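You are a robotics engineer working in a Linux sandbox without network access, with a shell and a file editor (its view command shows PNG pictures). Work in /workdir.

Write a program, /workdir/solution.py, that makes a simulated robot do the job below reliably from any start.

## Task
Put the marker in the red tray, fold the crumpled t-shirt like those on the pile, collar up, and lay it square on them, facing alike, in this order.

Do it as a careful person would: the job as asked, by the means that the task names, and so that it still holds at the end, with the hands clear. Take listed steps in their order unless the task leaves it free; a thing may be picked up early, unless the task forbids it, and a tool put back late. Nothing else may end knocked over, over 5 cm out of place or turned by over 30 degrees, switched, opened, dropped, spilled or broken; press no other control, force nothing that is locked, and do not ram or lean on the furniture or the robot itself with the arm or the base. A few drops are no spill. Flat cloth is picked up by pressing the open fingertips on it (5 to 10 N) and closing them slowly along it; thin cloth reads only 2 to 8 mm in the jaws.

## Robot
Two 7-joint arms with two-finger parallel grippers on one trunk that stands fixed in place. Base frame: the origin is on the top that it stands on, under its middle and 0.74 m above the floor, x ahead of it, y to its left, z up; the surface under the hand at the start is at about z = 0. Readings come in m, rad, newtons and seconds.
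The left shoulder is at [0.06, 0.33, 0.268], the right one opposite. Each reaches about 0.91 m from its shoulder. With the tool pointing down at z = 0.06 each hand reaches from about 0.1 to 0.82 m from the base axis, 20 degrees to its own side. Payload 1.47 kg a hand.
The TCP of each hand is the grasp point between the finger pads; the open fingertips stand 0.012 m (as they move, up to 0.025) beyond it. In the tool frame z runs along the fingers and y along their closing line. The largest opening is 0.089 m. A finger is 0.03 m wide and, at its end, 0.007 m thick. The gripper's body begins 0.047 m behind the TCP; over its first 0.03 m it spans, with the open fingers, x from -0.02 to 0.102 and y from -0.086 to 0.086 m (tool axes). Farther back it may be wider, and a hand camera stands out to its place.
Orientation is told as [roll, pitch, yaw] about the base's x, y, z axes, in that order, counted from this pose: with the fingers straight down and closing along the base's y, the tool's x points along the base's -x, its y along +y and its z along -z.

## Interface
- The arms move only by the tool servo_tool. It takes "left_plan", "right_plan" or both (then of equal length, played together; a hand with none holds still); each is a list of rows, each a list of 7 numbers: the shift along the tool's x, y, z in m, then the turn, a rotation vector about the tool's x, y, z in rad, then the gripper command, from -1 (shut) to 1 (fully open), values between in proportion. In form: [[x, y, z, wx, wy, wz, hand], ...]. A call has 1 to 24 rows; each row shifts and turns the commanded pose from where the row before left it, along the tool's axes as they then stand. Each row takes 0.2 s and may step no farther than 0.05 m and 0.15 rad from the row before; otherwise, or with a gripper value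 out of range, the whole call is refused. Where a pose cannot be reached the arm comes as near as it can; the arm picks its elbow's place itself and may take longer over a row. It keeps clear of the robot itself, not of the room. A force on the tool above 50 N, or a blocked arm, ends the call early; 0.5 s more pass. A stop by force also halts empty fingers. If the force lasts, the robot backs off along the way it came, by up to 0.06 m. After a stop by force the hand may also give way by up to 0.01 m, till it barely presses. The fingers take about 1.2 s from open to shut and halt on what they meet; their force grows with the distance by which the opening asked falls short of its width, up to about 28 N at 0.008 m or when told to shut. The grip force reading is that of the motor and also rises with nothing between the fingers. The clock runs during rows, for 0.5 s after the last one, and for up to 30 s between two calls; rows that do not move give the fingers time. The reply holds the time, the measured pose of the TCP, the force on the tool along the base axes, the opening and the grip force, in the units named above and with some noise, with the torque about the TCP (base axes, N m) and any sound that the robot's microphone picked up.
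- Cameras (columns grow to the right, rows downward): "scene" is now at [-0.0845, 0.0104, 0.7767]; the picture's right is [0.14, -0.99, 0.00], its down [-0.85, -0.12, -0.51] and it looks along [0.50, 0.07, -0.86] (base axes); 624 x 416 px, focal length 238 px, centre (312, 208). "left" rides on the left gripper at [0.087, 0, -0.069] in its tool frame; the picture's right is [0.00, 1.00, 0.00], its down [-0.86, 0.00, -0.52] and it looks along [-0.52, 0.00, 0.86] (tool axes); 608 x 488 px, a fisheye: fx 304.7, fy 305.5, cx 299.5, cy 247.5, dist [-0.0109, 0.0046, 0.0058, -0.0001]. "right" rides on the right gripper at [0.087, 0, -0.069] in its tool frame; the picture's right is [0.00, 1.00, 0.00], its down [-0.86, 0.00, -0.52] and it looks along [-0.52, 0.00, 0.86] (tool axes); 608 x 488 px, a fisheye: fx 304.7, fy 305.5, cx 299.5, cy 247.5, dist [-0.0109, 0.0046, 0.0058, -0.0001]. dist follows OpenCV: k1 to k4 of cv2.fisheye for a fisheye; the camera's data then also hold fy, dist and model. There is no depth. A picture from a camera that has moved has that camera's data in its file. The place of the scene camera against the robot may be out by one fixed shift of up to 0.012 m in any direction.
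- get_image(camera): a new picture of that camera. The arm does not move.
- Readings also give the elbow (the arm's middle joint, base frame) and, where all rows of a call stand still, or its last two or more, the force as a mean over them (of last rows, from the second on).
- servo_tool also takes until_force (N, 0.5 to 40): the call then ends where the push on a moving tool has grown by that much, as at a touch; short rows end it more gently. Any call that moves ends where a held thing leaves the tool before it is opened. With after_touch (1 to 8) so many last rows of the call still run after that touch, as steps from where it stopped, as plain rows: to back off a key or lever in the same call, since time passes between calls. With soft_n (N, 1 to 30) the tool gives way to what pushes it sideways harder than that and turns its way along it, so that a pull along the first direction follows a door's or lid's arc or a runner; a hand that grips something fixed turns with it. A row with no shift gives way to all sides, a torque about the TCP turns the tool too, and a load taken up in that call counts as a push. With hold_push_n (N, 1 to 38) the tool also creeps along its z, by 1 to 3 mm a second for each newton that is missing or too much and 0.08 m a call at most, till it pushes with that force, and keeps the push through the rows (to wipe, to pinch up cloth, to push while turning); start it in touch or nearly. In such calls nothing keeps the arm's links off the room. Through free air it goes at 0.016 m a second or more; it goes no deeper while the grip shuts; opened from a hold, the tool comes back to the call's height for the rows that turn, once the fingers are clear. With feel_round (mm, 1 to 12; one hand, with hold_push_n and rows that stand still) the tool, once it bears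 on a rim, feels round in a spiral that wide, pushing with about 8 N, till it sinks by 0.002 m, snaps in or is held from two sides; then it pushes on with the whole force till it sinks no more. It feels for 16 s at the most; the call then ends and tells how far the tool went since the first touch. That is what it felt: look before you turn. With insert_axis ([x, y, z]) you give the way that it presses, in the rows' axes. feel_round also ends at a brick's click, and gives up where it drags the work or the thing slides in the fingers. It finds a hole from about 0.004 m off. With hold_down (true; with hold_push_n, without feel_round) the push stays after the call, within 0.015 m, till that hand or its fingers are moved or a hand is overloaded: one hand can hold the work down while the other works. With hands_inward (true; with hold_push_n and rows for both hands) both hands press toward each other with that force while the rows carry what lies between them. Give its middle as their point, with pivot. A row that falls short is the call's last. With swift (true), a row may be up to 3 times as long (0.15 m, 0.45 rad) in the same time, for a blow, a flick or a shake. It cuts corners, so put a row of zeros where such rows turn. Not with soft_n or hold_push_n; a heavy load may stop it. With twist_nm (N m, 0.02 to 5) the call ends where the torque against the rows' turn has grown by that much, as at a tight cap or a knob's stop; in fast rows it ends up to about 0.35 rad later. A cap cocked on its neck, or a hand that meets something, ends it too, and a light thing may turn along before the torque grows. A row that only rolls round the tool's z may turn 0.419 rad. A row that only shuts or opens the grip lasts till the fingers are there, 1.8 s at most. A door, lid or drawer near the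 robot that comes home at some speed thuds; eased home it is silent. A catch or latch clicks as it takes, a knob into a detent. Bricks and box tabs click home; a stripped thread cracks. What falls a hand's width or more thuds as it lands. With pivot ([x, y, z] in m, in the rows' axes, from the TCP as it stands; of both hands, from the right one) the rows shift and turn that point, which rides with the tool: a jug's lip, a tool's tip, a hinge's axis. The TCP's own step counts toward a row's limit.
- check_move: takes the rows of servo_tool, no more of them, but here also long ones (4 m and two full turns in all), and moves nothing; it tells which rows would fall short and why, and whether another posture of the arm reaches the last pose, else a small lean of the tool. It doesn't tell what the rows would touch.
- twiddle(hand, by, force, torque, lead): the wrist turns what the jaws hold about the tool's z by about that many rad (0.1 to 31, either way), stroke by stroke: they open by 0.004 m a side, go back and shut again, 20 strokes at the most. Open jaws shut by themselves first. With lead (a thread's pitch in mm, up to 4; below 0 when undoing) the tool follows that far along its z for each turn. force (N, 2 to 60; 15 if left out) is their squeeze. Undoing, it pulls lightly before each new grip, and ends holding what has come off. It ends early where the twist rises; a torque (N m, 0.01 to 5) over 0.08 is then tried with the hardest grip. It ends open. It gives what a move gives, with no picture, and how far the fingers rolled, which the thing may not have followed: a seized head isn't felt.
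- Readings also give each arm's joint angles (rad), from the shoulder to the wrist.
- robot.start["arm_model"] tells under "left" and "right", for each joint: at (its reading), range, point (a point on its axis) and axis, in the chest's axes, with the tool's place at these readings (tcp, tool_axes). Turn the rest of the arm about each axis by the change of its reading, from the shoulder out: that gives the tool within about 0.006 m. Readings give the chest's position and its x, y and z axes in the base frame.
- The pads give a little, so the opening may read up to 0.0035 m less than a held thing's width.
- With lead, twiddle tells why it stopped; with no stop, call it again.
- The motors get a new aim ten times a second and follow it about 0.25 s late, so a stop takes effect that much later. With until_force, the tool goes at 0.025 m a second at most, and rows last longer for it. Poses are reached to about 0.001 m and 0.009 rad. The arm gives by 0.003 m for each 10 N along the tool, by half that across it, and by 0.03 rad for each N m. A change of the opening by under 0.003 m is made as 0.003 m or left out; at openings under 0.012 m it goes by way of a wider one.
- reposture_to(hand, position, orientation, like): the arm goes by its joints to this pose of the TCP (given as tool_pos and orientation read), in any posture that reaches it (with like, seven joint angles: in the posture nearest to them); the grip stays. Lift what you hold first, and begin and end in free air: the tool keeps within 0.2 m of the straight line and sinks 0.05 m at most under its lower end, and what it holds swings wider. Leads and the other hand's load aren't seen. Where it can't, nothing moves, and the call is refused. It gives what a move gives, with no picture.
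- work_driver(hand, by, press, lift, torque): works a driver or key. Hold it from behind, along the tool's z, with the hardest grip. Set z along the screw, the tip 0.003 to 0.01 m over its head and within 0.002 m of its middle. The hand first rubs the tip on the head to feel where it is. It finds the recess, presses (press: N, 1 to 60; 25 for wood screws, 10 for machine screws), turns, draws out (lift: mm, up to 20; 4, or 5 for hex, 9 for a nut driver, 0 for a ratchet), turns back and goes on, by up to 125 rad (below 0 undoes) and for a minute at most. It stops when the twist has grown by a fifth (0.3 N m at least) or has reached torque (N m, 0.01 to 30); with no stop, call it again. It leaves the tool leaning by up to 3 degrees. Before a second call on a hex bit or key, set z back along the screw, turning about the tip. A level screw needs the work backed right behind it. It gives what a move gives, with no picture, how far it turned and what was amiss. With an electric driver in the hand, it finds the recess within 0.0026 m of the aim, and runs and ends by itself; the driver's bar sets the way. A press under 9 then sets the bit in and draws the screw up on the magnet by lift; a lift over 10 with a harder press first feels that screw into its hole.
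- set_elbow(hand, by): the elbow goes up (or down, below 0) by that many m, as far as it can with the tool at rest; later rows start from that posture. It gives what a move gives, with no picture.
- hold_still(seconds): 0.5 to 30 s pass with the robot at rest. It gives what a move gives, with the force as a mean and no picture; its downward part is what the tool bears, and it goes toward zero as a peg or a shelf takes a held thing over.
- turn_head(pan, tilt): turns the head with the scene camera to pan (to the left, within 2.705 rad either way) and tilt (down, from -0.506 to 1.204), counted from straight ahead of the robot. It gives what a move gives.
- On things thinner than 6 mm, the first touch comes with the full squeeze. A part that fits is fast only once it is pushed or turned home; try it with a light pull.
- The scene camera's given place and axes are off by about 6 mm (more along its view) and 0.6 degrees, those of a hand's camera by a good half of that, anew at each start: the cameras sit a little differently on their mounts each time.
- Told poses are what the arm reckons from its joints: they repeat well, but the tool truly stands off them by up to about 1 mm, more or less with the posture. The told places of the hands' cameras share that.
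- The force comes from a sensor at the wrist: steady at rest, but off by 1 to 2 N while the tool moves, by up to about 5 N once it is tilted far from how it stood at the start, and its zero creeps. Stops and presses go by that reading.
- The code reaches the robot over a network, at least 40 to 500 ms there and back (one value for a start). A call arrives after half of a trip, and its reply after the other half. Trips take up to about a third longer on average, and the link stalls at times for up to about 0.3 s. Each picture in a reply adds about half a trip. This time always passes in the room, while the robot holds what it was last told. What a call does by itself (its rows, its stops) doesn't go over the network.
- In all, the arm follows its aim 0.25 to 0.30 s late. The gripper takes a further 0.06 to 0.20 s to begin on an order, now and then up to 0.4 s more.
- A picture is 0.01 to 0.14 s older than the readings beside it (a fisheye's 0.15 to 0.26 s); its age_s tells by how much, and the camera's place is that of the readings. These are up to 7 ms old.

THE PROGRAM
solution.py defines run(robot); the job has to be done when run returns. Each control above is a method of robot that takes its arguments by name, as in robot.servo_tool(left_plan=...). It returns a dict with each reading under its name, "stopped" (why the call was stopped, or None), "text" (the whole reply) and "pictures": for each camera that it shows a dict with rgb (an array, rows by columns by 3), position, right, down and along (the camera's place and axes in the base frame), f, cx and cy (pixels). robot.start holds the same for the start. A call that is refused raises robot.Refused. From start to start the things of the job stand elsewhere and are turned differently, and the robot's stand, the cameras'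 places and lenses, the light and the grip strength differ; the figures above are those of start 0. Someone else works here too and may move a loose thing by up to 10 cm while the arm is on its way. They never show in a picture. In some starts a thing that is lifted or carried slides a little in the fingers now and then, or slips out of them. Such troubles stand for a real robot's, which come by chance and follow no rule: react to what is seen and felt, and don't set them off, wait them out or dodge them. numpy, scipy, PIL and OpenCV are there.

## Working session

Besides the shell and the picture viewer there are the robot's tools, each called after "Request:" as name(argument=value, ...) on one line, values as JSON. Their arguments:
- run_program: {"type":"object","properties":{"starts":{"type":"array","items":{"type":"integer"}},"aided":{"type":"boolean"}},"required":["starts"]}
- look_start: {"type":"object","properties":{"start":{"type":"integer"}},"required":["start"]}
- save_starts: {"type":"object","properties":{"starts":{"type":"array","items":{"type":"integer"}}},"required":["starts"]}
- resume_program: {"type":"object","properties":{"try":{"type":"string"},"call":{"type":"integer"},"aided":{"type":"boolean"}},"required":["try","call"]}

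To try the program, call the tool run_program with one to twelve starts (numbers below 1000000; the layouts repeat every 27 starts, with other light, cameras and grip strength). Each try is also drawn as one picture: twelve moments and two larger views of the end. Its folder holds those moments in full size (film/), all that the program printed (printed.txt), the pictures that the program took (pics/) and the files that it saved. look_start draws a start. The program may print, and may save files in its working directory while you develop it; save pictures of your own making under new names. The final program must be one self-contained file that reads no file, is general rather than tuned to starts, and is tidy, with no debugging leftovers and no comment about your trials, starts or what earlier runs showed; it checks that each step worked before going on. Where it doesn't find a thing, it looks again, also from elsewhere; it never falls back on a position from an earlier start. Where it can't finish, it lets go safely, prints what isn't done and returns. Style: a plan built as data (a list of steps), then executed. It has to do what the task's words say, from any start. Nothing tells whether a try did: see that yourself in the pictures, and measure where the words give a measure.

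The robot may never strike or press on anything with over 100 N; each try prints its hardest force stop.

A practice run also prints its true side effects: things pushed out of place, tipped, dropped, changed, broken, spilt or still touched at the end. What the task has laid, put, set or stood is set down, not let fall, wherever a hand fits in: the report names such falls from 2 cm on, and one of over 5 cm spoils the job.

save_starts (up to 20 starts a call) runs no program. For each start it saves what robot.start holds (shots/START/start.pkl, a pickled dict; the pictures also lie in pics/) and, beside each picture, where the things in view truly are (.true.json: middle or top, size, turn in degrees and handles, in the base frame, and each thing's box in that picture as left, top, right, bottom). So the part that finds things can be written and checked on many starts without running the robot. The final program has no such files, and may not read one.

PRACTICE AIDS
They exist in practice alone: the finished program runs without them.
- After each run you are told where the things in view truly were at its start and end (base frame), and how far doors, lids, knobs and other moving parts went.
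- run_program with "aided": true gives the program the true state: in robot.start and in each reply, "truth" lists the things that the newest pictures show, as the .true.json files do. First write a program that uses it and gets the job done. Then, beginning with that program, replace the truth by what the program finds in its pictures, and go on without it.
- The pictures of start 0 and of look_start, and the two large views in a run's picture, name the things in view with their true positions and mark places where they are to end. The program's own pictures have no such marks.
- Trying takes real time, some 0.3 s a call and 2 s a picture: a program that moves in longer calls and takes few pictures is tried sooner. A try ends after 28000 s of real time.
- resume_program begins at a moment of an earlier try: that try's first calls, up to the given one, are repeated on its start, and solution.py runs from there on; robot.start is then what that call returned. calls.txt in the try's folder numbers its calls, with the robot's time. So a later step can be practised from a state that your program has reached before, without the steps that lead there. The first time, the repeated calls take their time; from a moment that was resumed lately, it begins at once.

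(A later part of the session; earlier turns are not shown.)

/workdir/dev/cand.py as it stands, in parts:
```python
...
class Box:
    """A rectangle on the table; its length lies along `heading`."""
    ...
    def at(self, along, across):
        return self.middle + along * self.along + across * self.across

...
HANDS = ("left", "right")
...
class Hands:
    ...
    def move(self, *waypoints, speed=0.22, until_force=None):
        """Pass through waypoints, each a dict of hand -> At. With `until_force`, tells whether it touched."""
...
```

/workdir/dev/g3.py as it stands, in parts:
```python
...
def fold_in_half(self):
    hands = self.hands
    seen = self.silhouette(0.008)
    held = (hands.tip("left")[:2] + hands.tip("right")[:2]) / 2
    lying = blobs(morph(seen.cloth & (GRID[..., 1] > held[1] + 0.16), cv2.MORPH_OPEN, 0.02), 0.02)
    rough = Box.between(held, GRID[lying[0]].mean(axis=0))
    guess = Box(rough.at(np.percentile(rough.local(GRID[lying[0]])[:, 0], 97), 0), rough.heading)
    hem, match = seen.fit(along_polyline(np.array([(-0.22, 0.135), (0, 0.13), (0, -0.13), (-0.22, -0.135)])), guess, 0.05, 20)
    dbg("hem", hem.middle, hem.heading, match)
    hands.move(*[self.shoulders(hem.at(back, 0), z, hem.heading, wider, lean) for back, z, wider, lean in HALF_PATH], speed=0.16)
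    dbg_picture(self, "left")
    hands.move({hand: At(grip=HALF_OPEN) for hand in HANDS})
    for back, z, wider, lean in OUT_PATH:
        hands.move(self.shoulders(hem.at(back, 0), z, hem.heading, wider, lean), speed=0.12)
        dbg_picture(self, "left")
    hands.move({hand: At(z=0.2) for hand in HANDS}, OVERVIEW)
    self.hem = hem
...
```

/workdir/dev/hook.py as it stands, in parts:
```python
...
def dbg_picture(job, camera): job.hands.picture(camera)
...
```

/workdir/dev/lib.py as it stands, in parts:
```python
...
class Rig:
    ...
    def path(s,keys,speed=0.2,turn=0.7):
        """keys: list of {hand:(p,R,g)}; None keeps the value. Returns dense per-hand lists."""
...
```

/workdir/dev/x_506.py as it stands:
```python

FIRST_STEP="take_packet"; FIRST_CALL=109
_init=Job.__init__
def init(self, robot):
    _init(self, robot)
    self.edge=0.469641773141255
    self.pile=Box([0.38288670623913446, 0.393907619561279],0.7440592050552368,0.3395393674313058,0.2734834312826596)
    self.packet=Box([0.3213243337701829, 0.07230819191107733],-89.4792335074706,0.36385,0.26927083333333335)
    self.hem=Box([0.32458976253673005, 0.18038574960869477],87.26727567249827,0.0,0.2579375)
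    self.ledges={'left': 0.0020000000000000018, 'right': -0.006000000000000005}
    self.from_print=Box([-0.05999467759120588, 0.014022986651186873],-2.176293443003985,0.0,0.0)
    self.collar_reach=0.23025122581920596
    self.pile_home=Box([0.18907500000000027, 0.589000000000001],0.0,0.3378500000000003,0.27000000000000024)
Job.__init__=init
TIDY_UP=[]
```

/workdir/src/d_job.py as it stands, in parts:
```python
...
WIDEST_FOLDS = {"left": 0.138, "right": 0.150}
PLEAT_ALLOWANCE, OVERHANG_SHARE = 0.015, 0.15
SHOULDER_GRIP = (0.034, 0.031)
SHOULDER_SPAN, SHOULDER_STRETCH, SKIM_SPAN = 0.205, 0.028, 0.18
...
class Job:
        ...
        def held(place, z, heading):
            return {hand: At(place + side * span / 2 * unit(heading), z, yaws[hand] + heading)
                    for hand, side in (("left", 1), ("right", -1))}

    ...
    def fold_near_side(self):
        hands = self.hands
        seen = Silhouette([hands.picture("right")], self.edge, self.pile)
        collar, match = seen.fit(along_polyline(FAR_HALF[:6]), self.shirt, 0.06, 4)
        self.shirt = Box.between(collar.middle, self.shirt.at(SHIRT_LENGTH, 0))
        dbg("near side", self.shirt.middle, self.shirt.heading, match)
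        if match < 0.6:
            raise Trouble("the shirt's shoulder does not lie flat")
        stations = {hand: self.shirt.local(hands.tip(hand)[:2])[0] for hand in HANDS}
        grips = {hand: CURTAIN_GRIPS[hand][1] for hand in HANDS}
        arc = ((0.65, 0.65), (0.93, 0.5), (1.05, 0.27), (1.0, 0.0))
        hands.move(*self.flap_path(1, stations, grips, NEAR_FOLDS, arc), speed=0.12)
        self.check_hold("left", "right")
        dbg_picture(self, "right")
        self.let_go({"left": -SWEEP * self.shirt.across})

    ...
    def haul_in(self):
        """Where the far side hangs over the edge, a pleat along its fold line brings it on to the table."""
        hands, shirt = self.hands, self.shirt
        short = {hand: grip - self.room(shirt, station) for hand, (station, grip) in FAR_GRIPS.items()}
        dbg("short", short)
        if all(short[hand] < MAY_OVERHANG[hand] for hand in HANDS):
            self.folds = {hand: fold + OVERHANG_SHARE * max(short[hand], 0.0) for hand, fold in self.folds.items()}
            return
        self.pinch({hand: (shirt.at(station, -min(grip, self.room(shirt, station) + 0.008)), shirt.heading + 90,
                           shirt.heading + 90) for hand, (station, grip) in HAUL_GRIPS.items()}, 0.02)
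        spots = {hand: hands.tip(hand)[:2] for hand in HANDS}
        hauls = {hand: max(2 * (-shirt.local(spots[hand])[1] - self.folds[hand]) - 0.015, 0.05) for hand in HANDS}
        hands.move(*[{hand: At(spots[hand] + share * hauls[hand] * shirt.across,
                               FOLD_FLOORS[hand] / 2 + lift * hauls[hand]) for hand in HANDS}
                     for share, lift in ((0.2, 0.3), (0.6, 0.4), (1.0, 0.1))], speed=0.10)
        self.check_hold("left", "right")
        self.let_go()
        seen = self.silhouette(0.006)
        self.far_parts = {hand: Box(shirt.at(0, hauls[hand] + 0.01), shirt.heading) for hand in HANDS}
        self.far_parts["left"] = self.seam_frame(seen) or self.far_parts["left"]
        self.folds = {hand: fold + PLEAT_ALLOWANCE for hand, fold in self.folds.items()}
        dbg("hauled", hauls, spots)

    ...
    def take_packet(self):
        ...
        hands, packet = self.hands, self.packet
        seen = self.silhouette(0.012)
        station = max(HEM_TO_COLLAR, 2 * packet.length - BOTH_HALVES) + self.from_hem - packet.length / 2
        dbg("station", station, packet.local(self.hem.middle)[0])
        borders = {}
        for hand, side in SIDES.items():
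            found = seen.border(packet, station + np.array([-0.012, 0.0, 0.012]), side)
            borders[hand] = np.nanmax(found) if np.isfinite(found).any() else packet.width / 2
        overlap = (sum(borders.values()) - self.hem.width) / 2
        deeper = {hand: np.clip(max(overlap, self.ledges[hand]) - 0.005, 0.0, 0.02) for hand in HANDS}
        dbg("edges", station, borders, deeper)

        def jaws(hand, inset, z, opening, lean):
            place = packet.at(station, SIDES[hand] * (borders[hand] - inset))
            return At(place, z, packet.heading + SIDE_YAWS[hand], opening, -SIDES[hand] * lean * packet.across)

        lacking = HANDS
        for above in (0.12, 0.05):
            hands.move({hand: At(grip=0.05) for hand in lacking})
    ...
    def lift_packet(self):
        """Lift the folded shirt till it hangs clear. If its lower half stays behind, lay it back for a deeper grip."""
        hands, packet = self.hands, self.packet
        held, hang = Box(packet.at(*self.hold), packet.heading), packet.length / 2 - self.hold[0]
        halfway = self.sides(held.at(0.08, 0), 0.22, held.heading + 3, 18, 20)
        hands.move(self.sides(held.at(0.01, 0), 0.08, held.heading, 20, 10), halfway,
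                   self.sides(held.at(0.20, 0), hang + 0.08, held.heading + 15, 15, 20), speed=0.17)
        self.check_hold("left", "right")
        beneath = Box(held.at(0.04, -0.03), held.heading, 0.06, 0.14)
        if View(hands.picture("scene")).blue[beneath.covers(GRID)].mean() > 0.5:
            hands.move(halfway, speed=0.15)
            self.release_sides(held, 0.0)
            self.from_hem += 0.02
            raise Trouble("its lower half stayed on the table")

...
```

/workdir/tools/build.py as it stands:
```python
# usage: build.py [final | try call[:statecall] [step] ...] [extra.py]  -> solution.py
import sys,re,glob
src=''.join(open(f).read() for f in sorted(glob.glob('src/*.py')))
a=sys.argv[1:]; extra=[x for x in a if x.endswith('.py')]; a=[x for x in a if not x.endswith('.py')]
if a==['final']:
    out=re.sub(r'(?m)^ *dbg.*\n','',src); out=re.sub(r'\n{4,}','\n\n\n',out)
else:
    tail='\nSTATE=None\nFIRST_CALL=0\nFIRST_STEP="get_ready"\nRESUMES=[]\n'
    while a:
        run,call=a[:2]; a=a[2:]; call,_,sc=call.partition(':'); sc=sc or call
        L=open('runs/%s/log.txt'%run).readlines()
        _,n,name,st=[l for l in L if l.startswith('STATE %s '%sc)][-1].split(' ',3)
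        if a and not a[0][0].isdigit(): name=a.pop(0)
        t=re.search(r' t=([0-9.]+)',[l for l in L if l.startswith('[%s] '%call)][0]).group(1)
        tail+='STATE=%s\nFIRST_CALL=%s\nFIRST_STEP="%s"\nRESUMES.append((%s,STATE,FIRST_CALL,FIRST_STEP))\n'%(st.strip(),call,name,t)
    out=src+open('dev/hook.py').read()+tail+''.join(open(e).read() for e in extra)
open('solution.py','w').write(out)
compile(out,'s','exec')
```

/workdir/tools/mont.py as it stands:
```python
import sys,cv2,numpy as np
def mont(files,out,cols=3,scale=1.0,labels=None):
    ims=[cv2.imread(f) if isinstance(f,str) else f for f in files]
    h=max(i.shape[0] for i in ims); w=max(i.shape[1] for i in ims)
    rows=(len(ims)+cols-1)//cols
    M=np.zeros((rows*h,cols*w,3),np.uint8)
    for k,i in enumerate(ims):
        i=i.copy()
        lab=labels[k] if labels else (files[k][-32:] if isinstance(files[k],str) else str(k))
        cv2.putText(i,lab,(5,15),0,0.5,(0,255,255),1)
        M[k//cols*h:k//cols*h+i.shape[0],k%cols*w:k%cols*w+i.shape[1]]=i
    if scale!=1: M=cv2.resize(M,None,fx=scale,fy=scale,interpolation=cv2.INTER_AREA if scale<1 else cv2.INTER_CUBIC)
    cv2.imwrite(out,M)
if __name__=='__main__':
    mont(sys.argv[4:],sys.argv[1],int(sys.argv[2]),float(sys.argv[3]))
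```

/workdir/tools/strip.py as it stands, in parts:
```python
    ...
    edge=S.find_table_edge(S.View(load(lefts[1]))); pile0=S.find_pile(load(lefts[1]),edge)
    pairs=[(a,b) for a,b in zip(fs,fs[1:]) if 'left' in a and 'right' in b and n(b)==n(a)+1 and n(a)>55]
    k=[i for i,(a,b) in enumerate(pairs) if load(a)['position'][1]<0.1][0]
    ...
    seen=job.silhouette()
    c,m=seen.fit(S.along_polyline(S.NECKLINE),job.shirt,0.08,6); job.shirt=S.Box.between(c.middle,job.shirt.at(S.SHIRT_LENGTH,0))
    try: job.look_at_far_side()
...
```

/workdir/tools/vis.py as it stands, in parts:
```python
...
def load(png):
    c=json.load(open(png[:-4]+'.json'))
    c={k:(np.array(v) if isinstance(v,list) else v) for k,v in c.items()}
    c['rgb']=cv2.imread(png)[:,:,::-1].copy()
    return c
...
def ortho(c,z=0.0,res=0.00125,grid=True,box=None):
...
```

```bash
cd /workdir && cp src/d_job.py dev/d_job_v13.txt && python3 - <<'E'
p='src/d_job.py'; s=open(p).read()
def rep(a,b):
    global s
    assert s.count(a)==1,(a,s.count(a)); s=s.replace(a,b)
rep('''        overlap = (sum(borders.values()) - self.hem.width) / 2
        deeper = {hand: np.clip(max(overlap, self.ledges[hand]) - 0.005, 0.0, 0.02) for hand in HANDS}
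''','''        overlap = sum(borders.values()) - self.hem.width
        deeper = {hand: np.clip(max(overlap, self.ledges[hand] - 0.005), 0.006, 0.02) for hand in HANDS}
''')
s=s.replace('''            dbg_picture(self, "right")
            hands.move({hand: jaws''','''            dbg_picture(self, "left")
            hands.move({hand: jaws''').replace('''            dbg_picture(self, "right")
            lacking =''','''            dbg_picture(self, "left")
            lacking =''')
rep('''        beneath = Box(held.at(0.04''','''        dbg_picture(self, "left")
        beneath = Box(held.at(0.04''')
open(p,'w').write(s)
E
python3 tools/build.py dev/x_506.py
```

```text
(no output)
```

Request:
resume_program(try="059_start506", call=109)

```text
start 506: the program ran to its end; ended at 291 s after 22 calls; force stops 0; side effects: shirt pile was pushed out of place; picture: runs/060_start506/film.png
truly, at the start (base frame, m): marker middle [0.407, 0.469, 0.01], turned 81.0 degrees; red tray top [0.278, -0.213, 0.004], turned 106.0 degrees; blue work t-shirt middle [0.252, 0.154, 0.02], its own corners (two of the hem, then the upper outer ends) [[0.328, -0.099, 0.01], [0.267, 0.095, 0.001], [0.233, 0.195, 0.02], [0.262, -0.111, 0.006]], the middle of its top edge [0.224, 0.108, 0.002], 25% lying open; folded blue t-shirt middle [0.177, 0.589, 0.029], turned 91.0 degrees; folded blue t-shirt middle [0.171, 0.583, 0.01], turned 89.0 degrees; red tray middle [0.278, -0.213, 0.013], turned 106.0 degrees
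truly, at the end (base frame, m): marker middle [0.28, -0.299, 0.014], turned -165.0 degrees; red tray top [0.281, -0.291, 0.004], turned 105.0 degrees; blue work t-shirt middle [0.394, 0.388, 0.054], its own corners (two of the hem, then the upper outer ends) [[0.283, 0.321, 0.044], [0.267, 0.444, 0.05], [0.322, 0.442, 0.051], [0.381, 0.325, 0.049]], the middle of its top edge [0.232, 0.368, 0.041], 27% lying open; folded blue t-shirt middle [0.374, 0.396, 0.029], turned 92.0 degrees; folded blue t-shirt middle [0.368, 0.394, 0.01], turned 89.0 degrees
Done: the marker is in the tray, and the shirt lies folded on the pile.
```

```bash
cd /workdir; grep -v STATE runs/060_start506/log.txt | cut -c1-120; python3 - <<'E'
import sys,glob; sys.path.insert(0,'tools')
from vis import *
def br(i): return np.clip(255*(i/255.)**0.6,0,255).astype(np.uint8)
fs=sorted(glob.glob('runs/060_start506/pics/*.png'))
ims=[];lab=[]
for f in fs[3:]:
    p=load(f); im=p['rgb'][:,:,::-1] if f!=fs[-1] else ortho(p,0.048,res=0.001,box=[0.19,0.59,0.14,0.64])
    ims.append(cv2.resize(br(im),(600,480))); lab.append(os.path.basename(f))
mont(ims,'v/m1.png',3,1,labels=lab)
E
```

```text
[110] pic c110_left 0.215
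[111] pic c111_right 0.177
PRINT station -0.07722500000000002 -0.10804341413369199
PRINT edges -0.07722500000000002 {'left': np.float64(0.137), 'right': np.float64(0.136)} {'left': np.float64(0.015062500
[112] servo_tool rows=1 t=249.0 real=6 
      l [0.403, 0.402, 0.445] [0.0, 4.0, -180.0] F [0.0, 0.4, 0.2] w 0.0499 q [-0.5, -0.42, 0.19, 1.83, 0.1, 1.66, -0.3]
      r [0.3803, -0.0314, 0.4441] [0.0, 3.0, 180.0] F [-0.2, -0.1, 0.5] w 0.0499 q [0.64, -0.1, 0.12, 1.53, -0.02, 1.67,
[113] servo_tool rows=14 t=253.4 real=10 
      l [0.4374, 0.1514, 0.0589] [14.0, 0.0, 91.0] F [0.0, -0.6, 0.7] w 0.064 q [-0.03, 0.28, 0.44, 2.22, -0.03, 0.89, -
      r [0.2039, 0.1492, 0.0605] [14.0, 0.0, -90.0] F [0.1, -0.3, 0.7] w 0.0653 q [1.05, 0.35, 0.31, 2.15, -0.56, 0.67, 
[114] servo_tool rows=3 t=255.8 real=21 stopped in row 3 (left hand): the force on the tool changed by as much as was as
      l [0.4377, 0.1511, 0.0289] [14.0, 0.0, 91.0] F [-0.6, -0.7, 2.5] w 0.0637 q [-0.05, 0.37, 0.46, 2.23, -0.09, 0.81,
[115] servo_tool rows=3 t=258.2 real=43 stopped in row 3 (right hand): the force on the tool changed by as much as was a
      r [0.2037, 0.1489, 0.0282] [14.0, 0.0, -90.0] F [0.2, -0.5, 1.6] w 0.0653 q [1.07, 0.42, 0.27, 2.15, -0.63, 0.61, 
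[116] pic c116_left 0.219
[117] servo_tool rows=8 t=261.0 real=77 
      l [0.4263, 0.1501, 0.0287] [23.0, 0.0, 91.0] F [1.6, -0.1, 6.2] w 0.0172 q [-0.06, 0.45, 0.46, 2.12, -0.04, 1.0, -
      r [0.2172, 0.1504, 0.0299] [23.0, 0.0, -90.0] F [-0.6, -1.4, 8.1] w 0.0192 q [1.19, 0.43, 0.18, 2.14, -0.83, 0.66,
[118] servo_tool rows=1 t=263.3 real=115 
      l [0.4245, 0.1493, 0.0297] [23.0, -0.0, 90.0] F [-3.4, -1.2, 11.2] w 0.0088 q [-0.06, 0.45, 0.46, 2.11, -0.04, 1.0
      r [0.2191, 0.1511, 0.032] [24.0, 0.0, -90.0] F [1.3, -1.2, 11.1] w 0.0104 q [1.19, 0.43, 0.18, 2.14, -0.84, 0.66, 
[119] pic c119_left 0.237
[120] servo_tool rows=14 t=267.4 real=189 
      l [0.4195, -0.0292, 0.3618] [11.0, -12.0, 104.0] F [-3.2, -2.0, 0.1] w 0.0075 q [0.41, 0.46, 0.54, 1.08, -0.14, 1.
      r [0.2343, -0.074, 0.3637] [-11.0, -2.0, -74.0] F [2.8, 0.9, -0.3] w 0.0091 q [1.14, -0.42, -0.18, 2.02, 0.03, 1.7
[121] pic c121_left 0.228
[122] pic c122_scene 0.033
[123] servo_tool rows=19 t=272.8 real=280 
      l [0.5843, 0.4988, 0.3484] [14.0, -5.0, 180.0] F [0.8, -2.2, -0.3] w 0.0073 q [-0.41, 0.47, 0.01, 1.06, 0.18, 1.79
      r [0.5777, 0.2842, 0.3414] [45.0, -13.0, -5.0] F [-0.7, 1.9, -0.2] w 0.0083 q [0.88, 0.73, -0.14, 1.0, 0.63, 0.75,
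[124] pic c124_scene 0.024
[125] servo_tool rows=12 t=276.4 real=332 
      l [0.4326, 0.4969, 0.2026] [15.0, -15.0, 179.0] F [0.9, -1.9, 0.0] w 0.0073 q [-0.44, 0.11, -0.04, 1.96, 0.11, 1.4
      r [0.4335, 0.29, 0.2022] [22.0, 10.0, 3.0] F [-0.5, 1.8, -0.2] w 0.0083 q [0.99, 0.82, -0.14, 1.0, 0.53, 1.18, -2.
[126] servo_tool rows=10 t=279.1 real=378 
      l [0.2976, 0.4996, 0.0788] [23.0, -1.0, -179.0] F [1.7, -1.0, 0.3] w 0.0073 q [-0.57, -0.1, -0.23, 2.62, 0.31, 0.9
      r [0.3004, 0.2871, 0.08] [23.0, 0.0, 1.0] F [-0.1, 1.4, 2.7] w 0.0083 q [1.33, 0.63, -0.17, 1.74, 0.56, 0.47, -2.4
[127] servo_tool rows=1 t=281.5 real=407 
      l [0.2971, 0.4994, 0.0787] [23.0, -1.0, -180.0] F [1.1, 1.5, -0.5] w 0.0499 q [-0.57, -0.1, -0.23, 2.62, 0.31, 0.9
      r [0.2986, 0.2877, 0.0769] [23.0, 0.0, 1.0] F [-0.3, -0.4, 0.1] w 0.0497 q [1.33, 0.63, -0.16, 1.74, 0.56, 0.46, -
[128] servo_tool rows=15 t=285.2 real=423 
      l [0.3611, 0.4855, 0.3202] [6.0, 1.0, -179.0] F [0.1, 0.5, -0.1] w 0.0499 q [-0.56, -0.44, 0.01, 2.2, 0.11, 1.43, 
      r [0.3533, 0.1589, 0.3187] [3.0, 6.0, -67.0] F [-0.3, -0.3, 0.5] w 0.0497 q [1.51, 0.27, -0.59, 1.52, 0.21, 1.3, -
[129] servo_tool rows=15 t=289.0 real=428 
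      l [0.4006, 0.4394, 0.4455] [0.0, 2.0, -180.0] F [0.1, 0.4, 0.2] w 0.0499 q [-0.51, -0.36, 0.14, 1.77, 0.06, 1.7, -
      r [0.3783, -0.0307, 0.4439] [-0.0, 3.0, 180.0] F [0.0, -0.5, 0.2] w 0.0497 q [1.56, -0.14, -0.7, 1.54, -0.13, 1.67
[130] servo_tool rows=2 t=290.4 real=430 
      l [0.4025, 0.3928, 0.4449] [0.0, 4.0, -180.0] F [-0.4, 0.7, 0.0] w 0.0889 q [-0.51, -0.43, 0.22, 1.83, 0.11, 1.66,
[131] pic c131_left 0.212
PRINT pile [0.3874 0.3927] 1.7623909711837769 0.3356213482654994 0.2810977366642109
PRINT laid [-0.0087 -0.0011] -2.188950591370528 stack [ 0.0045 -0.0013] -0.003918019165806419 0.0076143053815512785
PRINT Done: the marker is in the tray, and the shirt lies folded on the pile.
```

View /workdir/v/m1.png

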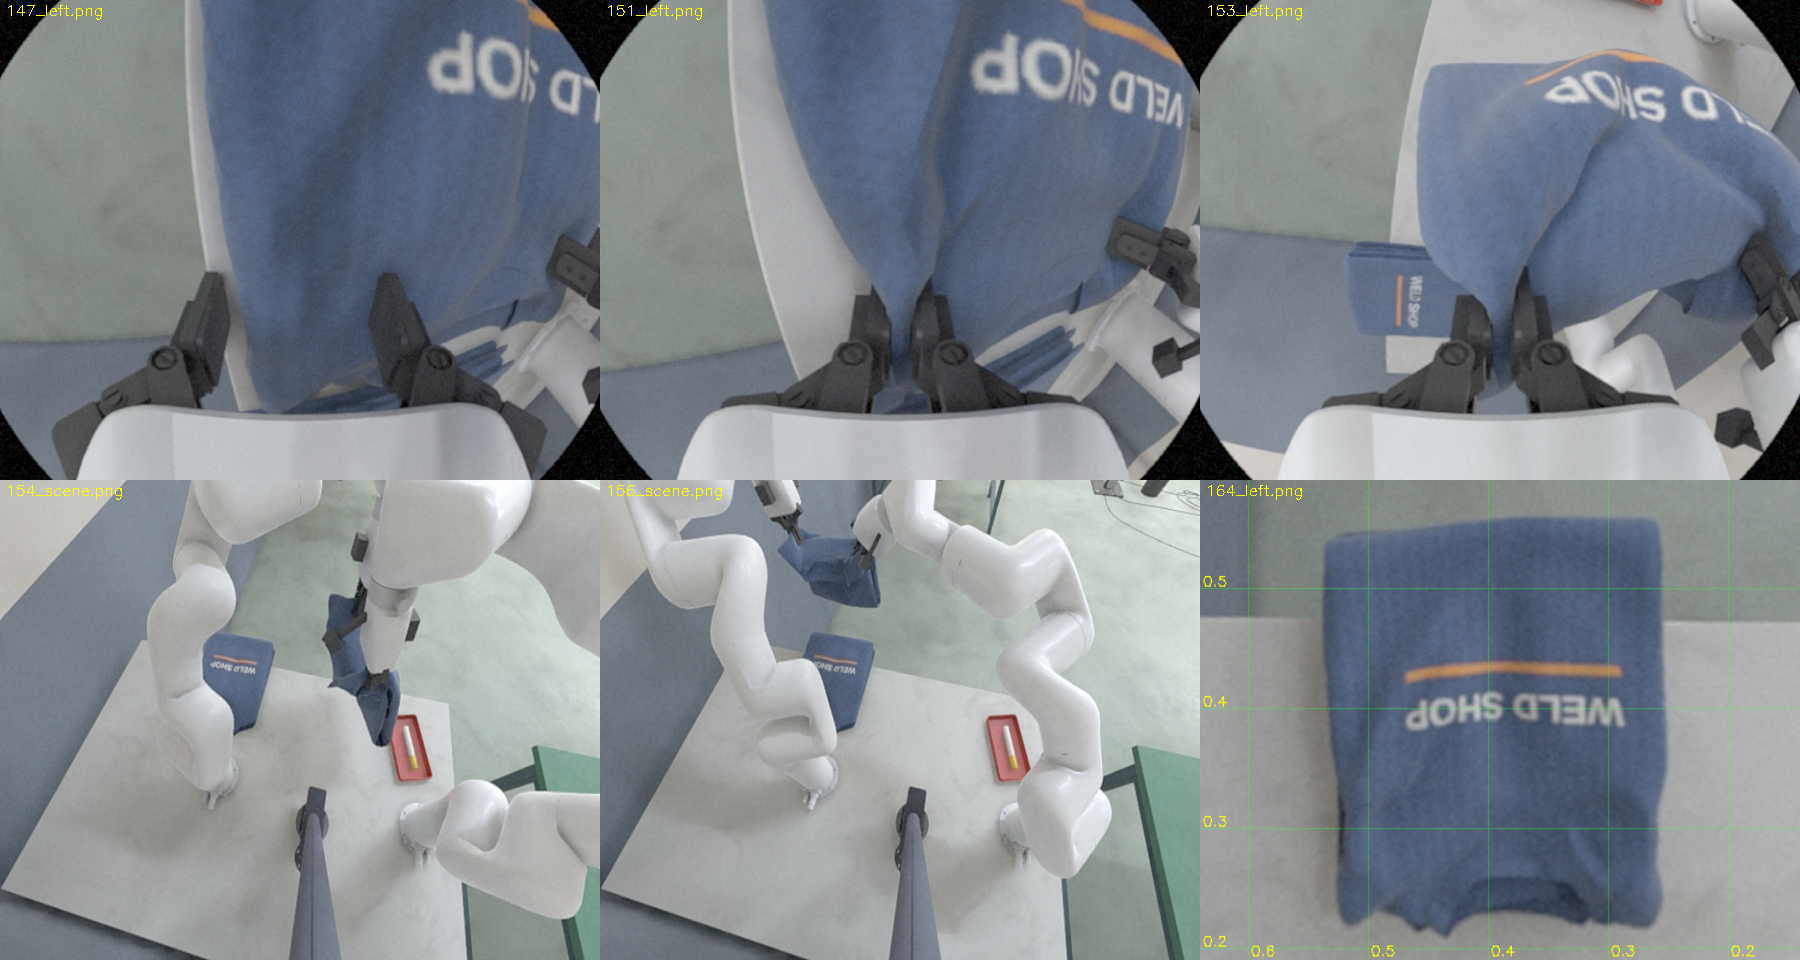

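```bash
cd /workdir && python3 - <<'E'
p='src/d_job.py'; s=open(p).read()
def rep(a,b):
    global s
    assert s.count(a)==1,(a,s.count(a)); s=s.replace(a,b)
rep('''PLEAT_ALLOWANCE, OVERHANG_SHARE = 0.015, 0.15
''','''PLEAT_ALLOWANCES = {"left": 0.015, "right": 0.010}
OVERHANG_SHARE = 0.12
''')
rep('fold + PLEAT_ALLOWANCE for','fold + PLEAT_ALLOWANCES[hand] for')
open(p,'w').write(s)
E
python3 tools/build.py final && cp solution.py dev/final_v5.py && grep -c dbg solution.py; awk 'length>120' solution.py | wc -l; diff dev/final_v4.py solution.py; python3 -m pyflakes solution.py 2>&1 | head
```

```text
0
0
593c593,594
< PLEAT_ALLOWANCE, OVERHANG_SHARE = 0.015, 0.15
---
> PLEAT_ALLOWANCES = {"left": 0.015, "right": 0.010}
> OVERHANG_SHARE = 0.12
993c994
<         self.folds = {hand: fold + PLEAT_ALLOWANCE for hand, fold in self.folds.items()}
---
>         self.folds = {hand: fold + PLEAT_ALLOWANCES[hand] for hand, fold in self.folds.items()}
1139,1140c1140,1141
<         overlap = (sum(borders.values()) - self.hem.width) / 2
<         deeper = {hand: np.clip(max(overlap, self.ledges[hand]) - 0.005, 0.0, 0.02) for hand in HANDS}
---
>         overlap = sum(borders.values()) - self.hem.width
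>         deeper = {hand: np.clip(max(overlap, self.ledges[hand] - 0.005), 0.006, 0.02) for hand in HANDS}
python3.13: No module named pyflakes
```

Request:
run_program(starts=[523,527])

```text
start 523: the program ran to its end; ended at 330 s after 153 calls; force stops 0; side effects: none; picture: runs/061_start523/film.png
truly, at the start (base frame, m): marker middle [0.41, 0.455, 0.01], turned 79.0 degrees; red tray top [0.311, -0.235, 0.004], turned 85.0 degrees; blue work t-shirt middle [0.252, 0.154, 0.02], its own corners (two of the hem, then the upper outer ends) [[0.328, -0.099, 0.01], [0.267, 0.095, 0.001], [0.233, 0.195, 0.02], [0.262, -0.111, 0.006]], the middle of its top edge [0.224, 0.108, 0.002], 25% lying open; red tray middle [0.311, -0.235, 0.013], turned 85.0 degrees; folded blue t-shirt middle [0.177, 0.589, 0.029], turned 91.0 degrees; folded blue t-shirt middle [0.171, 0.583, 0.01], turned 89.0 degrees
truly, at the end (base frame, m): marker middle [0.311, -0.226, 0.014], turned 174.0 degrees; red tray top [0.31, -0.231, 0.004], turned 85.0 degrees; blue work t-shirt middle [0.186, 0.59, 0.054], its own corners (two of the hem, then the upper outer ends) [[0.071, 0.522, 0.045], [0.061, 0.659, 0.054], [0.115, 0.699, 0.059], [0.197, 0.583, 0.044]], the middle of its top edge [0.01, 0.586, 0.041], 27% lying open; red tray middle [0.31, -0.231, 0.013], turned 85.0 degrees; folded blue t-shirt middle [0.171, 0.594, 0.029], turned 90.0 degrees
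Done: the marker is in the tray, and the shirt lies folded on the pile.

start 527: the program ran to its end; ended at 292 s after 129 calls; force stops 0; side effects: none; picture: runs/061_start527/film.png
truly, at the start (base frame, m): marker middle [0.521, 0.474, 0.01], turned 78.0 degrees; red tray top [0.343, -0.259, 0.004], turned 91.0 degrees; blue work t-shirt middle [0.352, 0.154, 0.02], its own corners (two of the hem, then the upper outer ends) [[0.428, -0.099, 0.01], [0.367, 0.095, 0.001], [0.333, 0.195, 0.02], [0.362, -0.111, 0.006]], the middle of its top edge [0.324, 0.108, 0.002], 25% lying open; folded blue t-shirt middle [0.276, 0.589, 0.029], turned 91.0 degrees; folded blue t-shirt middle [0.271, 0.583, 0.01], turned 89.0 degrees; red tray middle [0.343, -0.259, 0.013], turned 91.0 degrees
truly, at the end (base frame, m): marker middle [0.344, -0.269, 0.014], turned 180.0 degrees; red tray top [0.343, -0.259, 0.004], turned 91.0 degrees; blue work t-shirt middle [0.295, 0.597, 0.052], its own corners (two of the hem, then the upper outer ends) [[0.158, 0.571, 0.046], [0.16, 0.666, 0.048], [0.257, 0.688, 0.048], [0.271, 0.56, 0.048]], the middle of its top edge [0.12, 0.604, 0.041], 28% lying open; red tray middle [0.343, -0.259, 0.013], turned 91.0 degrees; folded blue t-shirt middle [0.283, 0.603, 0.029], turned 92.0 degrees; folded blue t-shirt middle [0.278, 0.598, 0.01], turned 89.0 degrees
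Could not pick up the marker: the fingers landed on something beside the marker.
Done: the marker is in the tray, and the shirt lies folded on the pile.
```

```bash
cd /workdir && python3 tools/fin3.py 061_start523 061_start527; ls runs/061_start527/pics | grep png | head -14 | tr '\n' ' '; head -24 runs/061_start527/calls.txt | tr '\n' ';'; cp v/m1.png v/m2.png; python3 - <<'E'
import sys,glob; sys.path.insert(0,'tools')
from vis import *
def br(i): return np.clip(255*(i/255.)**0.6,0,255).astype(np.uint8)
fs=[f for f in sorted(glob.glob('runs/061_start527/pics/*.png')) if 'left' in f][2:8]
mont([cv2.resize(br(load(f)['rgb'][:,:,::-1]),(520,416)) for f in fs],'v/m1.png',3,1,labels=[os.path.basename(f) for f in fs])
E
```

```text
061_start523 skims 1 pile 0.342 x 0.278, stack 0.348 x 0.272 heading 2.8 print [ 0.046 -0.007] 1.3
061_start527 skims 0 pile 0.342 x 0.276, stack 0.345 x 0.298 heading -5.6 print [ 0.049 -0.018] -5.0
000_left.png 000_right.png 000_scene.png 004_left.png 005_right.png 007_left.png 010_left.png 011_left.png 019_left.png 021_left.png 022_left.png 031_right.png 037_left.png 040_left.png 1 3.0 s reposture_to;2 7.2 s reposture_to;3 7.5 s get_image;4 8.2 s get_image;5 9.4 s servo_tool;6 9.8 s get_image;7 14.2 s servo_tool;8 14.5 s get_image;9 15.0 s get_image;10 16.7 s servo_tool;11 18.3 s servo_tool;12 19.4 s servo_tool;13 21.6 s servo_tool;14 25.2 s servo_tool;15 25.6 s get_image;16 29.4 s servo_tool;17 29.7 s get_image;18 30.3 s get_image;19 31.9 s servo_tool;20 34.3 s servo_tool;21 36.1 s servo_tool;22 37.5 s servo_tool;23 42.6 s servo_tool;24 42.9 s get_image;
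```

View /workdir/v/m2.png

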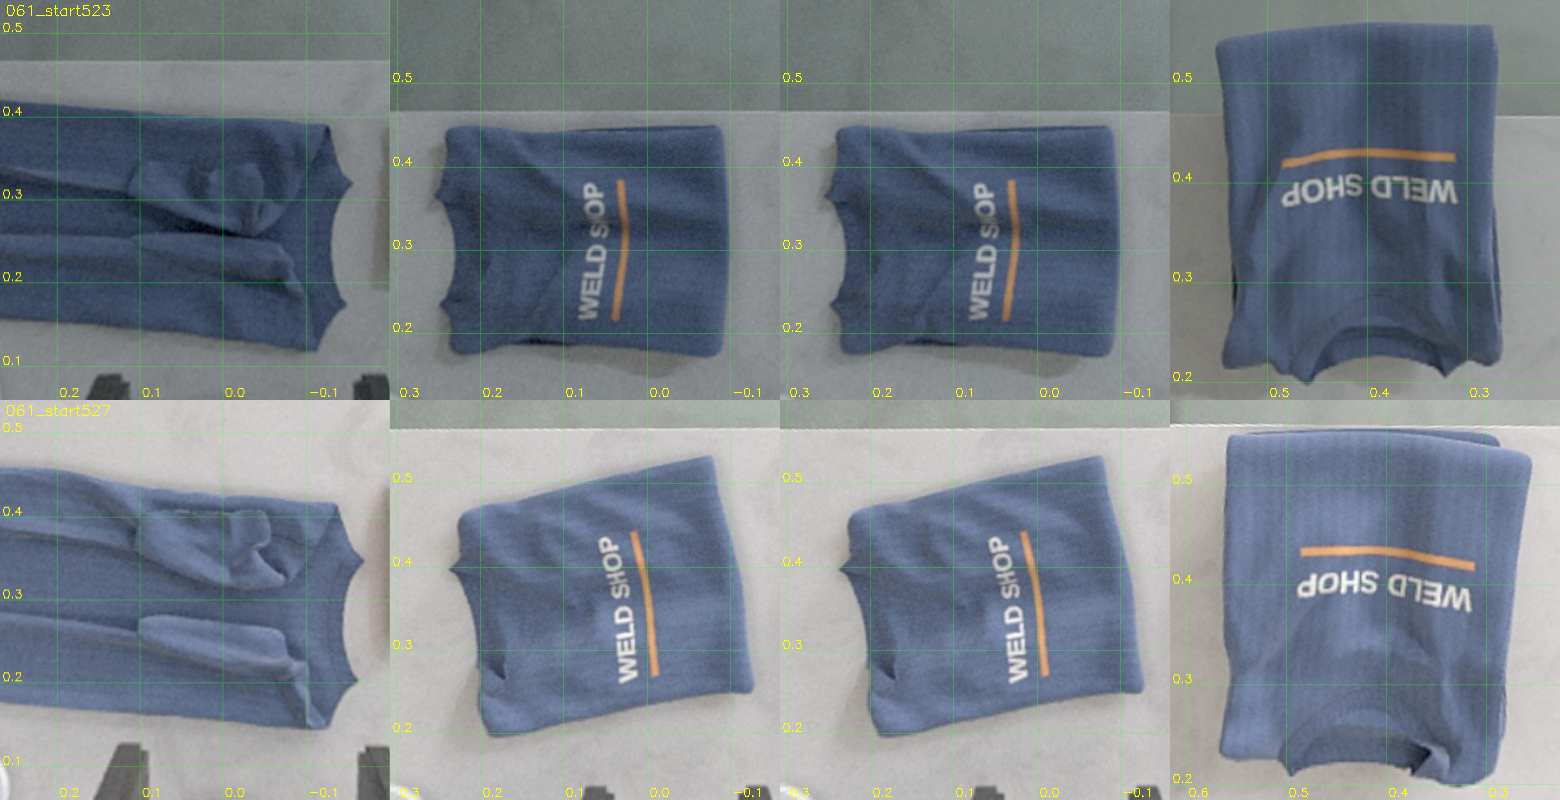

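View /workdir/v/m1.png

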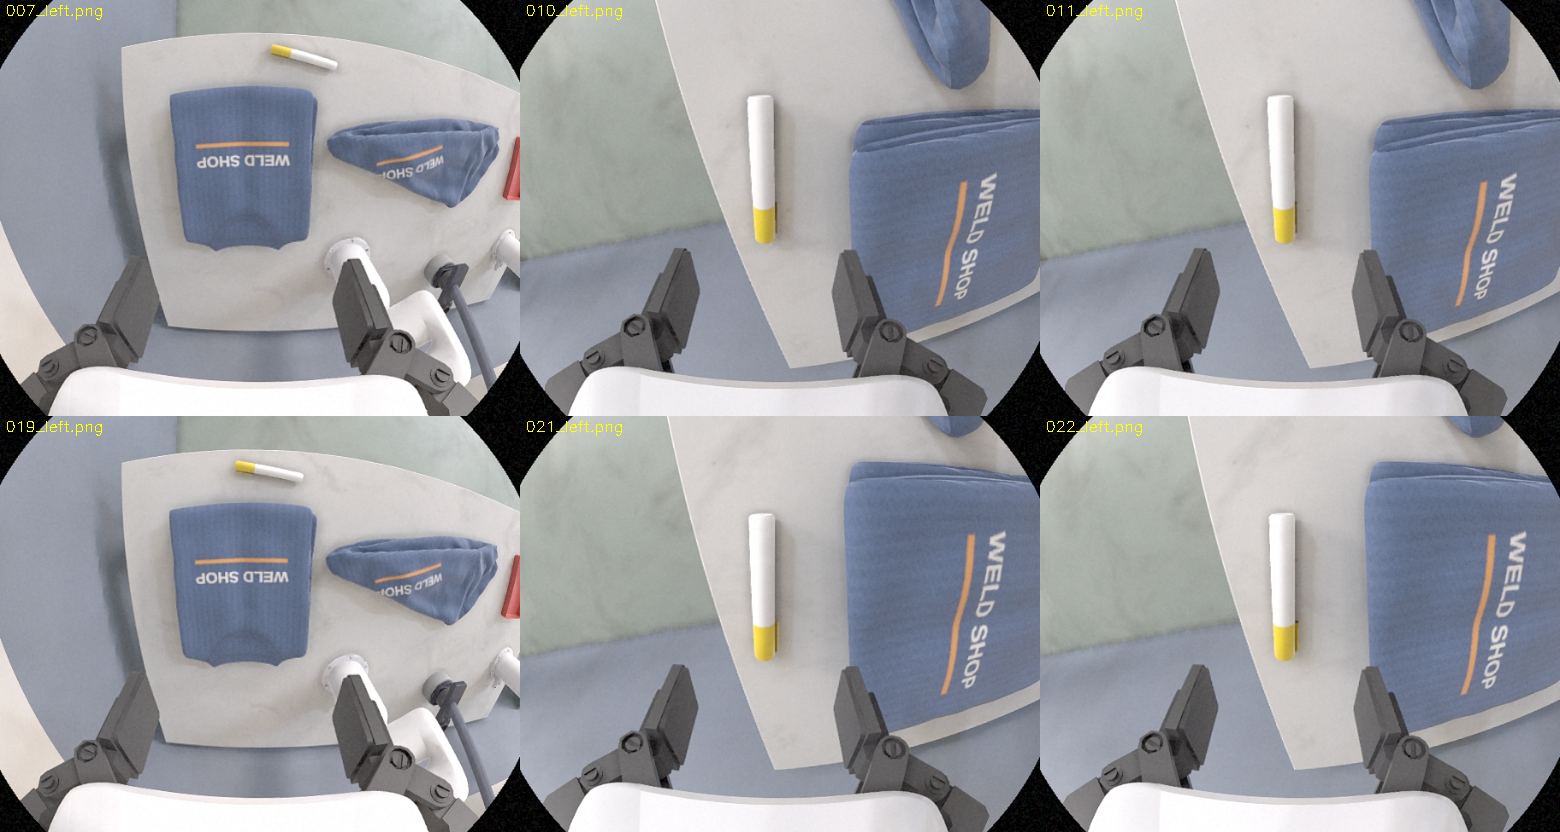

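```bash
cd /workdir && sed -i "s/and n(b)==n(a)+1 and n(a)>55/and n(b)<=n(a)+2 and n(a)>55/; s/    c,m=seen.fit(S.along_polyline(S.NECKLINE),job.shirt,0.08,6); job.shirt=S.Box.between(c.middle,job.shirt.at(S.SHIRT_LENGTH,0))/    hem=job.shirt.at(S.SHIRT_LENGTH,0); c,m=seen.fit(S.along_polyline(S.NECKLINE),job.shirt,0.045,4); job.shirt=S.Box.between(c.middle,hem)/" tools/strip.py && python3 tools/strip.py 049_start405 049_start419 054_start443 057_start486 057_start502 058_start489 061_start527 058_start498 059_start509 059_start506 061_start523
```

```text
049_start405 edge 0.570      hd 86.2 folds R 129 L 136 short {'left': -1, 'right': 69}
   near0 [134. 130. 127. 128. 129. 123.  nan  nan  nan]
   near  [118. 115. 115. 114. 117. 111.  nan  nan  nan] 
   far   [142. 144. 144. 152. 145. 148.  nan  nan  nan] 
   width [260. 259. 259. 266. 262. 259.  nan  nan  nan]
049_start419 edge 0.566      hd 85.0 folds R 132 L 138 short {'left': -10, 'right': 51}
   near0 [132. 127. 122. 119. 114. 108.  nan  nan  nan]
   near  [112. 107. 104. 103. 103.  96.  nan  nan  nan] 
   far   [140. 139. 142. 145. 161. 164.  nan  nan  nan] 
   width [252. 246. 246. 248. 264. 260.  nan  nan  nan]
054_start443 edge 0.569      hd 84.4 folds R 122 L 138 short {'left': -7, 'right': 49}
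   near0 [140. 138. 132. 134. 121. 117.  nan  nan  nan]
   near  [121. 122. 116. 120. 111. 105.  nan  nan  nan] 
   far   [133. 132. 132. 140. 149. 147.  nan  nan  nan] 
   width [254. 254. 248. 260. 260. 252.  nan  nan  nan]
057_start486 edge 0.570      hd 85.7 folds R 132 L 138 short {'left': -8, 'right': 59}
   near0 [135. 128. 120. 118. 125. 121.  nan  nan  nan]
   near  [119. 112. 106. 106. 113. 108.  nan  nan  nan] 
   far   [154. 157. 160. 166. 161. 145.  nan  nan  nan] 
   width [273. 269. 266. 272. 274. 253.  nan  nan  nan]
057_start502 edge 0.576      hd 85.9 folds R 126 L 120 short {'left': 0, 'right': 68}
   near0 [135. 133. 133. 136. 137. 138.  nan  nan  nan]
   near  [121. 119. 121. 124. 125. 124.  nan  nan  nan] 
   far   [147. 148. 151. 156. 151. 129.  nan  nan  nan] 
   width [268. 267. 272. 280. 276. 253.  nan  nan  nan]
058_start489 edge 0.567      hd 85.5 folds R 137 L 138 short {'left': -8, 'right': 56}
   near0 [128. 121. 117. 119. 121. 117.  nan  nan  nan]
   near  [112. 105. 103. 105. 109. 102.  nan  nan  nan] 
   far   [162. 165. 167. 173. 167. 149.  nan  nan  nan] 
   width [274. 270. 270. 278. 276. 251.  nan  nan  nan]
061_start527 edge 0.567      hd 86.3 folds R 131 L 137 short {'left': -4, 'right': 67}
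   near0 [131. 129. 126. 124. 129. 121.  nan  nan  nan]
   near  [117. 115. 114. 112. 119. 111.  nan  nan  nan] 
   far   [153. 156. 158. 169. 169. 151. 157.  nan  nan] 
   width [270. 271. 272. 281. 288. 262.  nan  nan  nan]
058_start498 edge 0.606      hd 85.4 folds R 128 L 126 short {'left': -34, 'right': 30}
   near0 [133. 132. 128. 136. 134. 130.  nan  nan  nan]
   near  [117. 114. 112. 120. 118. 114.  nan  nan  nan] 
   far   [141. 142. 144. 142. 141. 129. 123.  nan  nan] 
   width [258. 256. 256. 262. 259. 243.  nan  nan  nan]
059_start509 edge 0.615      hd 84.4 folds R 133 L 116 short {'left': -21, 'right': 33}
   near0 [126. 123. 128. 133. 133.  nan  nan  nan  nan]
   near  [111. 111. 116. 123. 126.  nan  nan  nan  nan] 
   far   [153. 153. 154. 155. 145. 143.  nan  nan  nan] 
   width [264. 264. 270. 278. 271.  nan  nan  nan  nan]
059_start506 edge 0.470 haul hd 87.3 folds R 130 L 138 short {'left': 76, 'right': 156}
   near0 [133. 128. 123. 122. 119. 109.  nan  nan  nan]
   near  [125. 119. 113. 112. 105.  93.  nan  nan  nan] 
   far   [152. 151. 152. 155. 157. 156. 153. 154. 142.] 
   width [277. 270. 265. 267. 262. 249.  nan  nan  nan]
061_start523 the shirt does not lie flat
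```

View /workdir/v/m1.png

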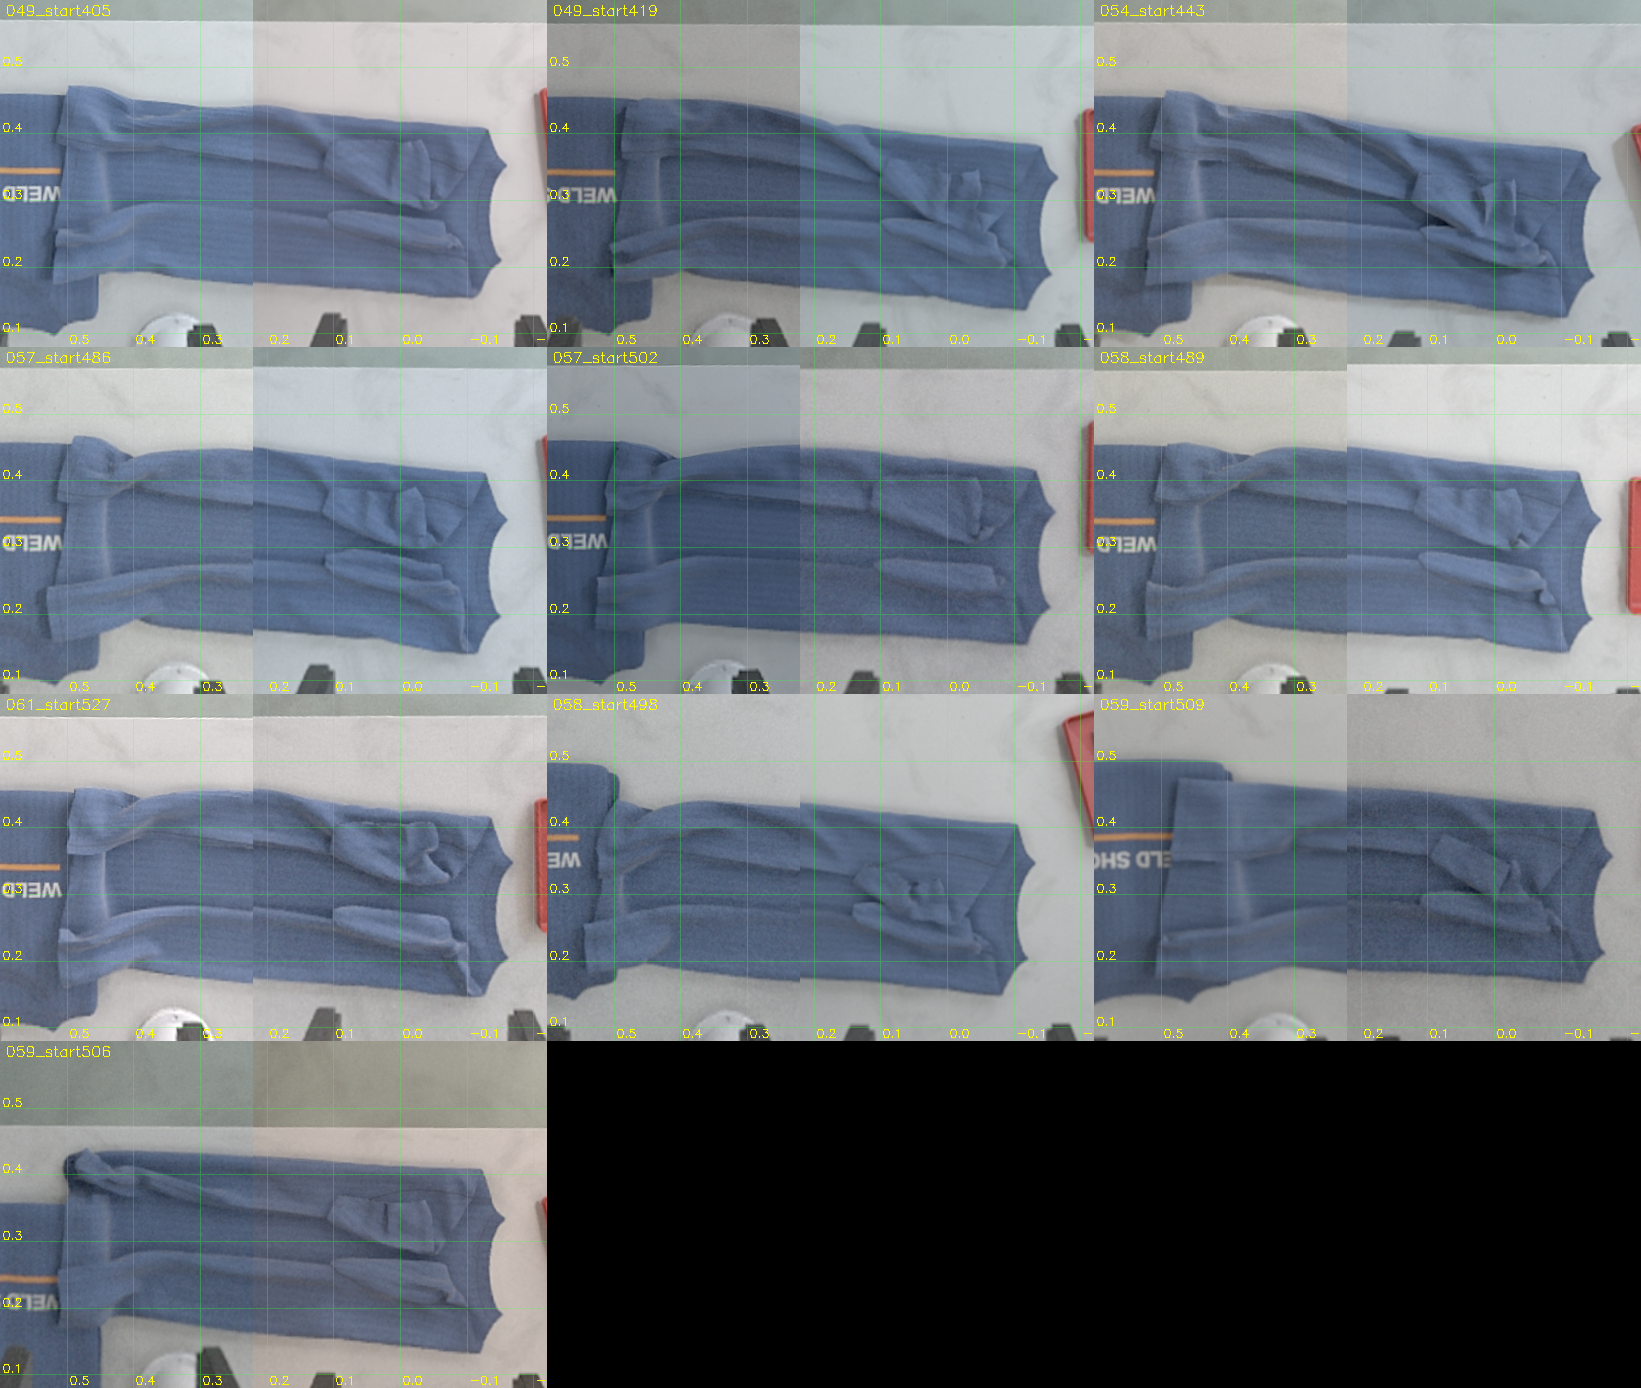

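```bash
cd /workdir && sed -i 's/^OVERHANG_SHARE = 0.12/OVERHANG_SHARE = 0.07/' src/d_job.py && python3 tools/build.py final && cp solution.py dev/final_v6.py && diff dev/final_v5.py solution.py
```

```text
594c594
< OVERHANG_SHARE = 0.12
---
> OVERHANG_SHARE = 0.07
```

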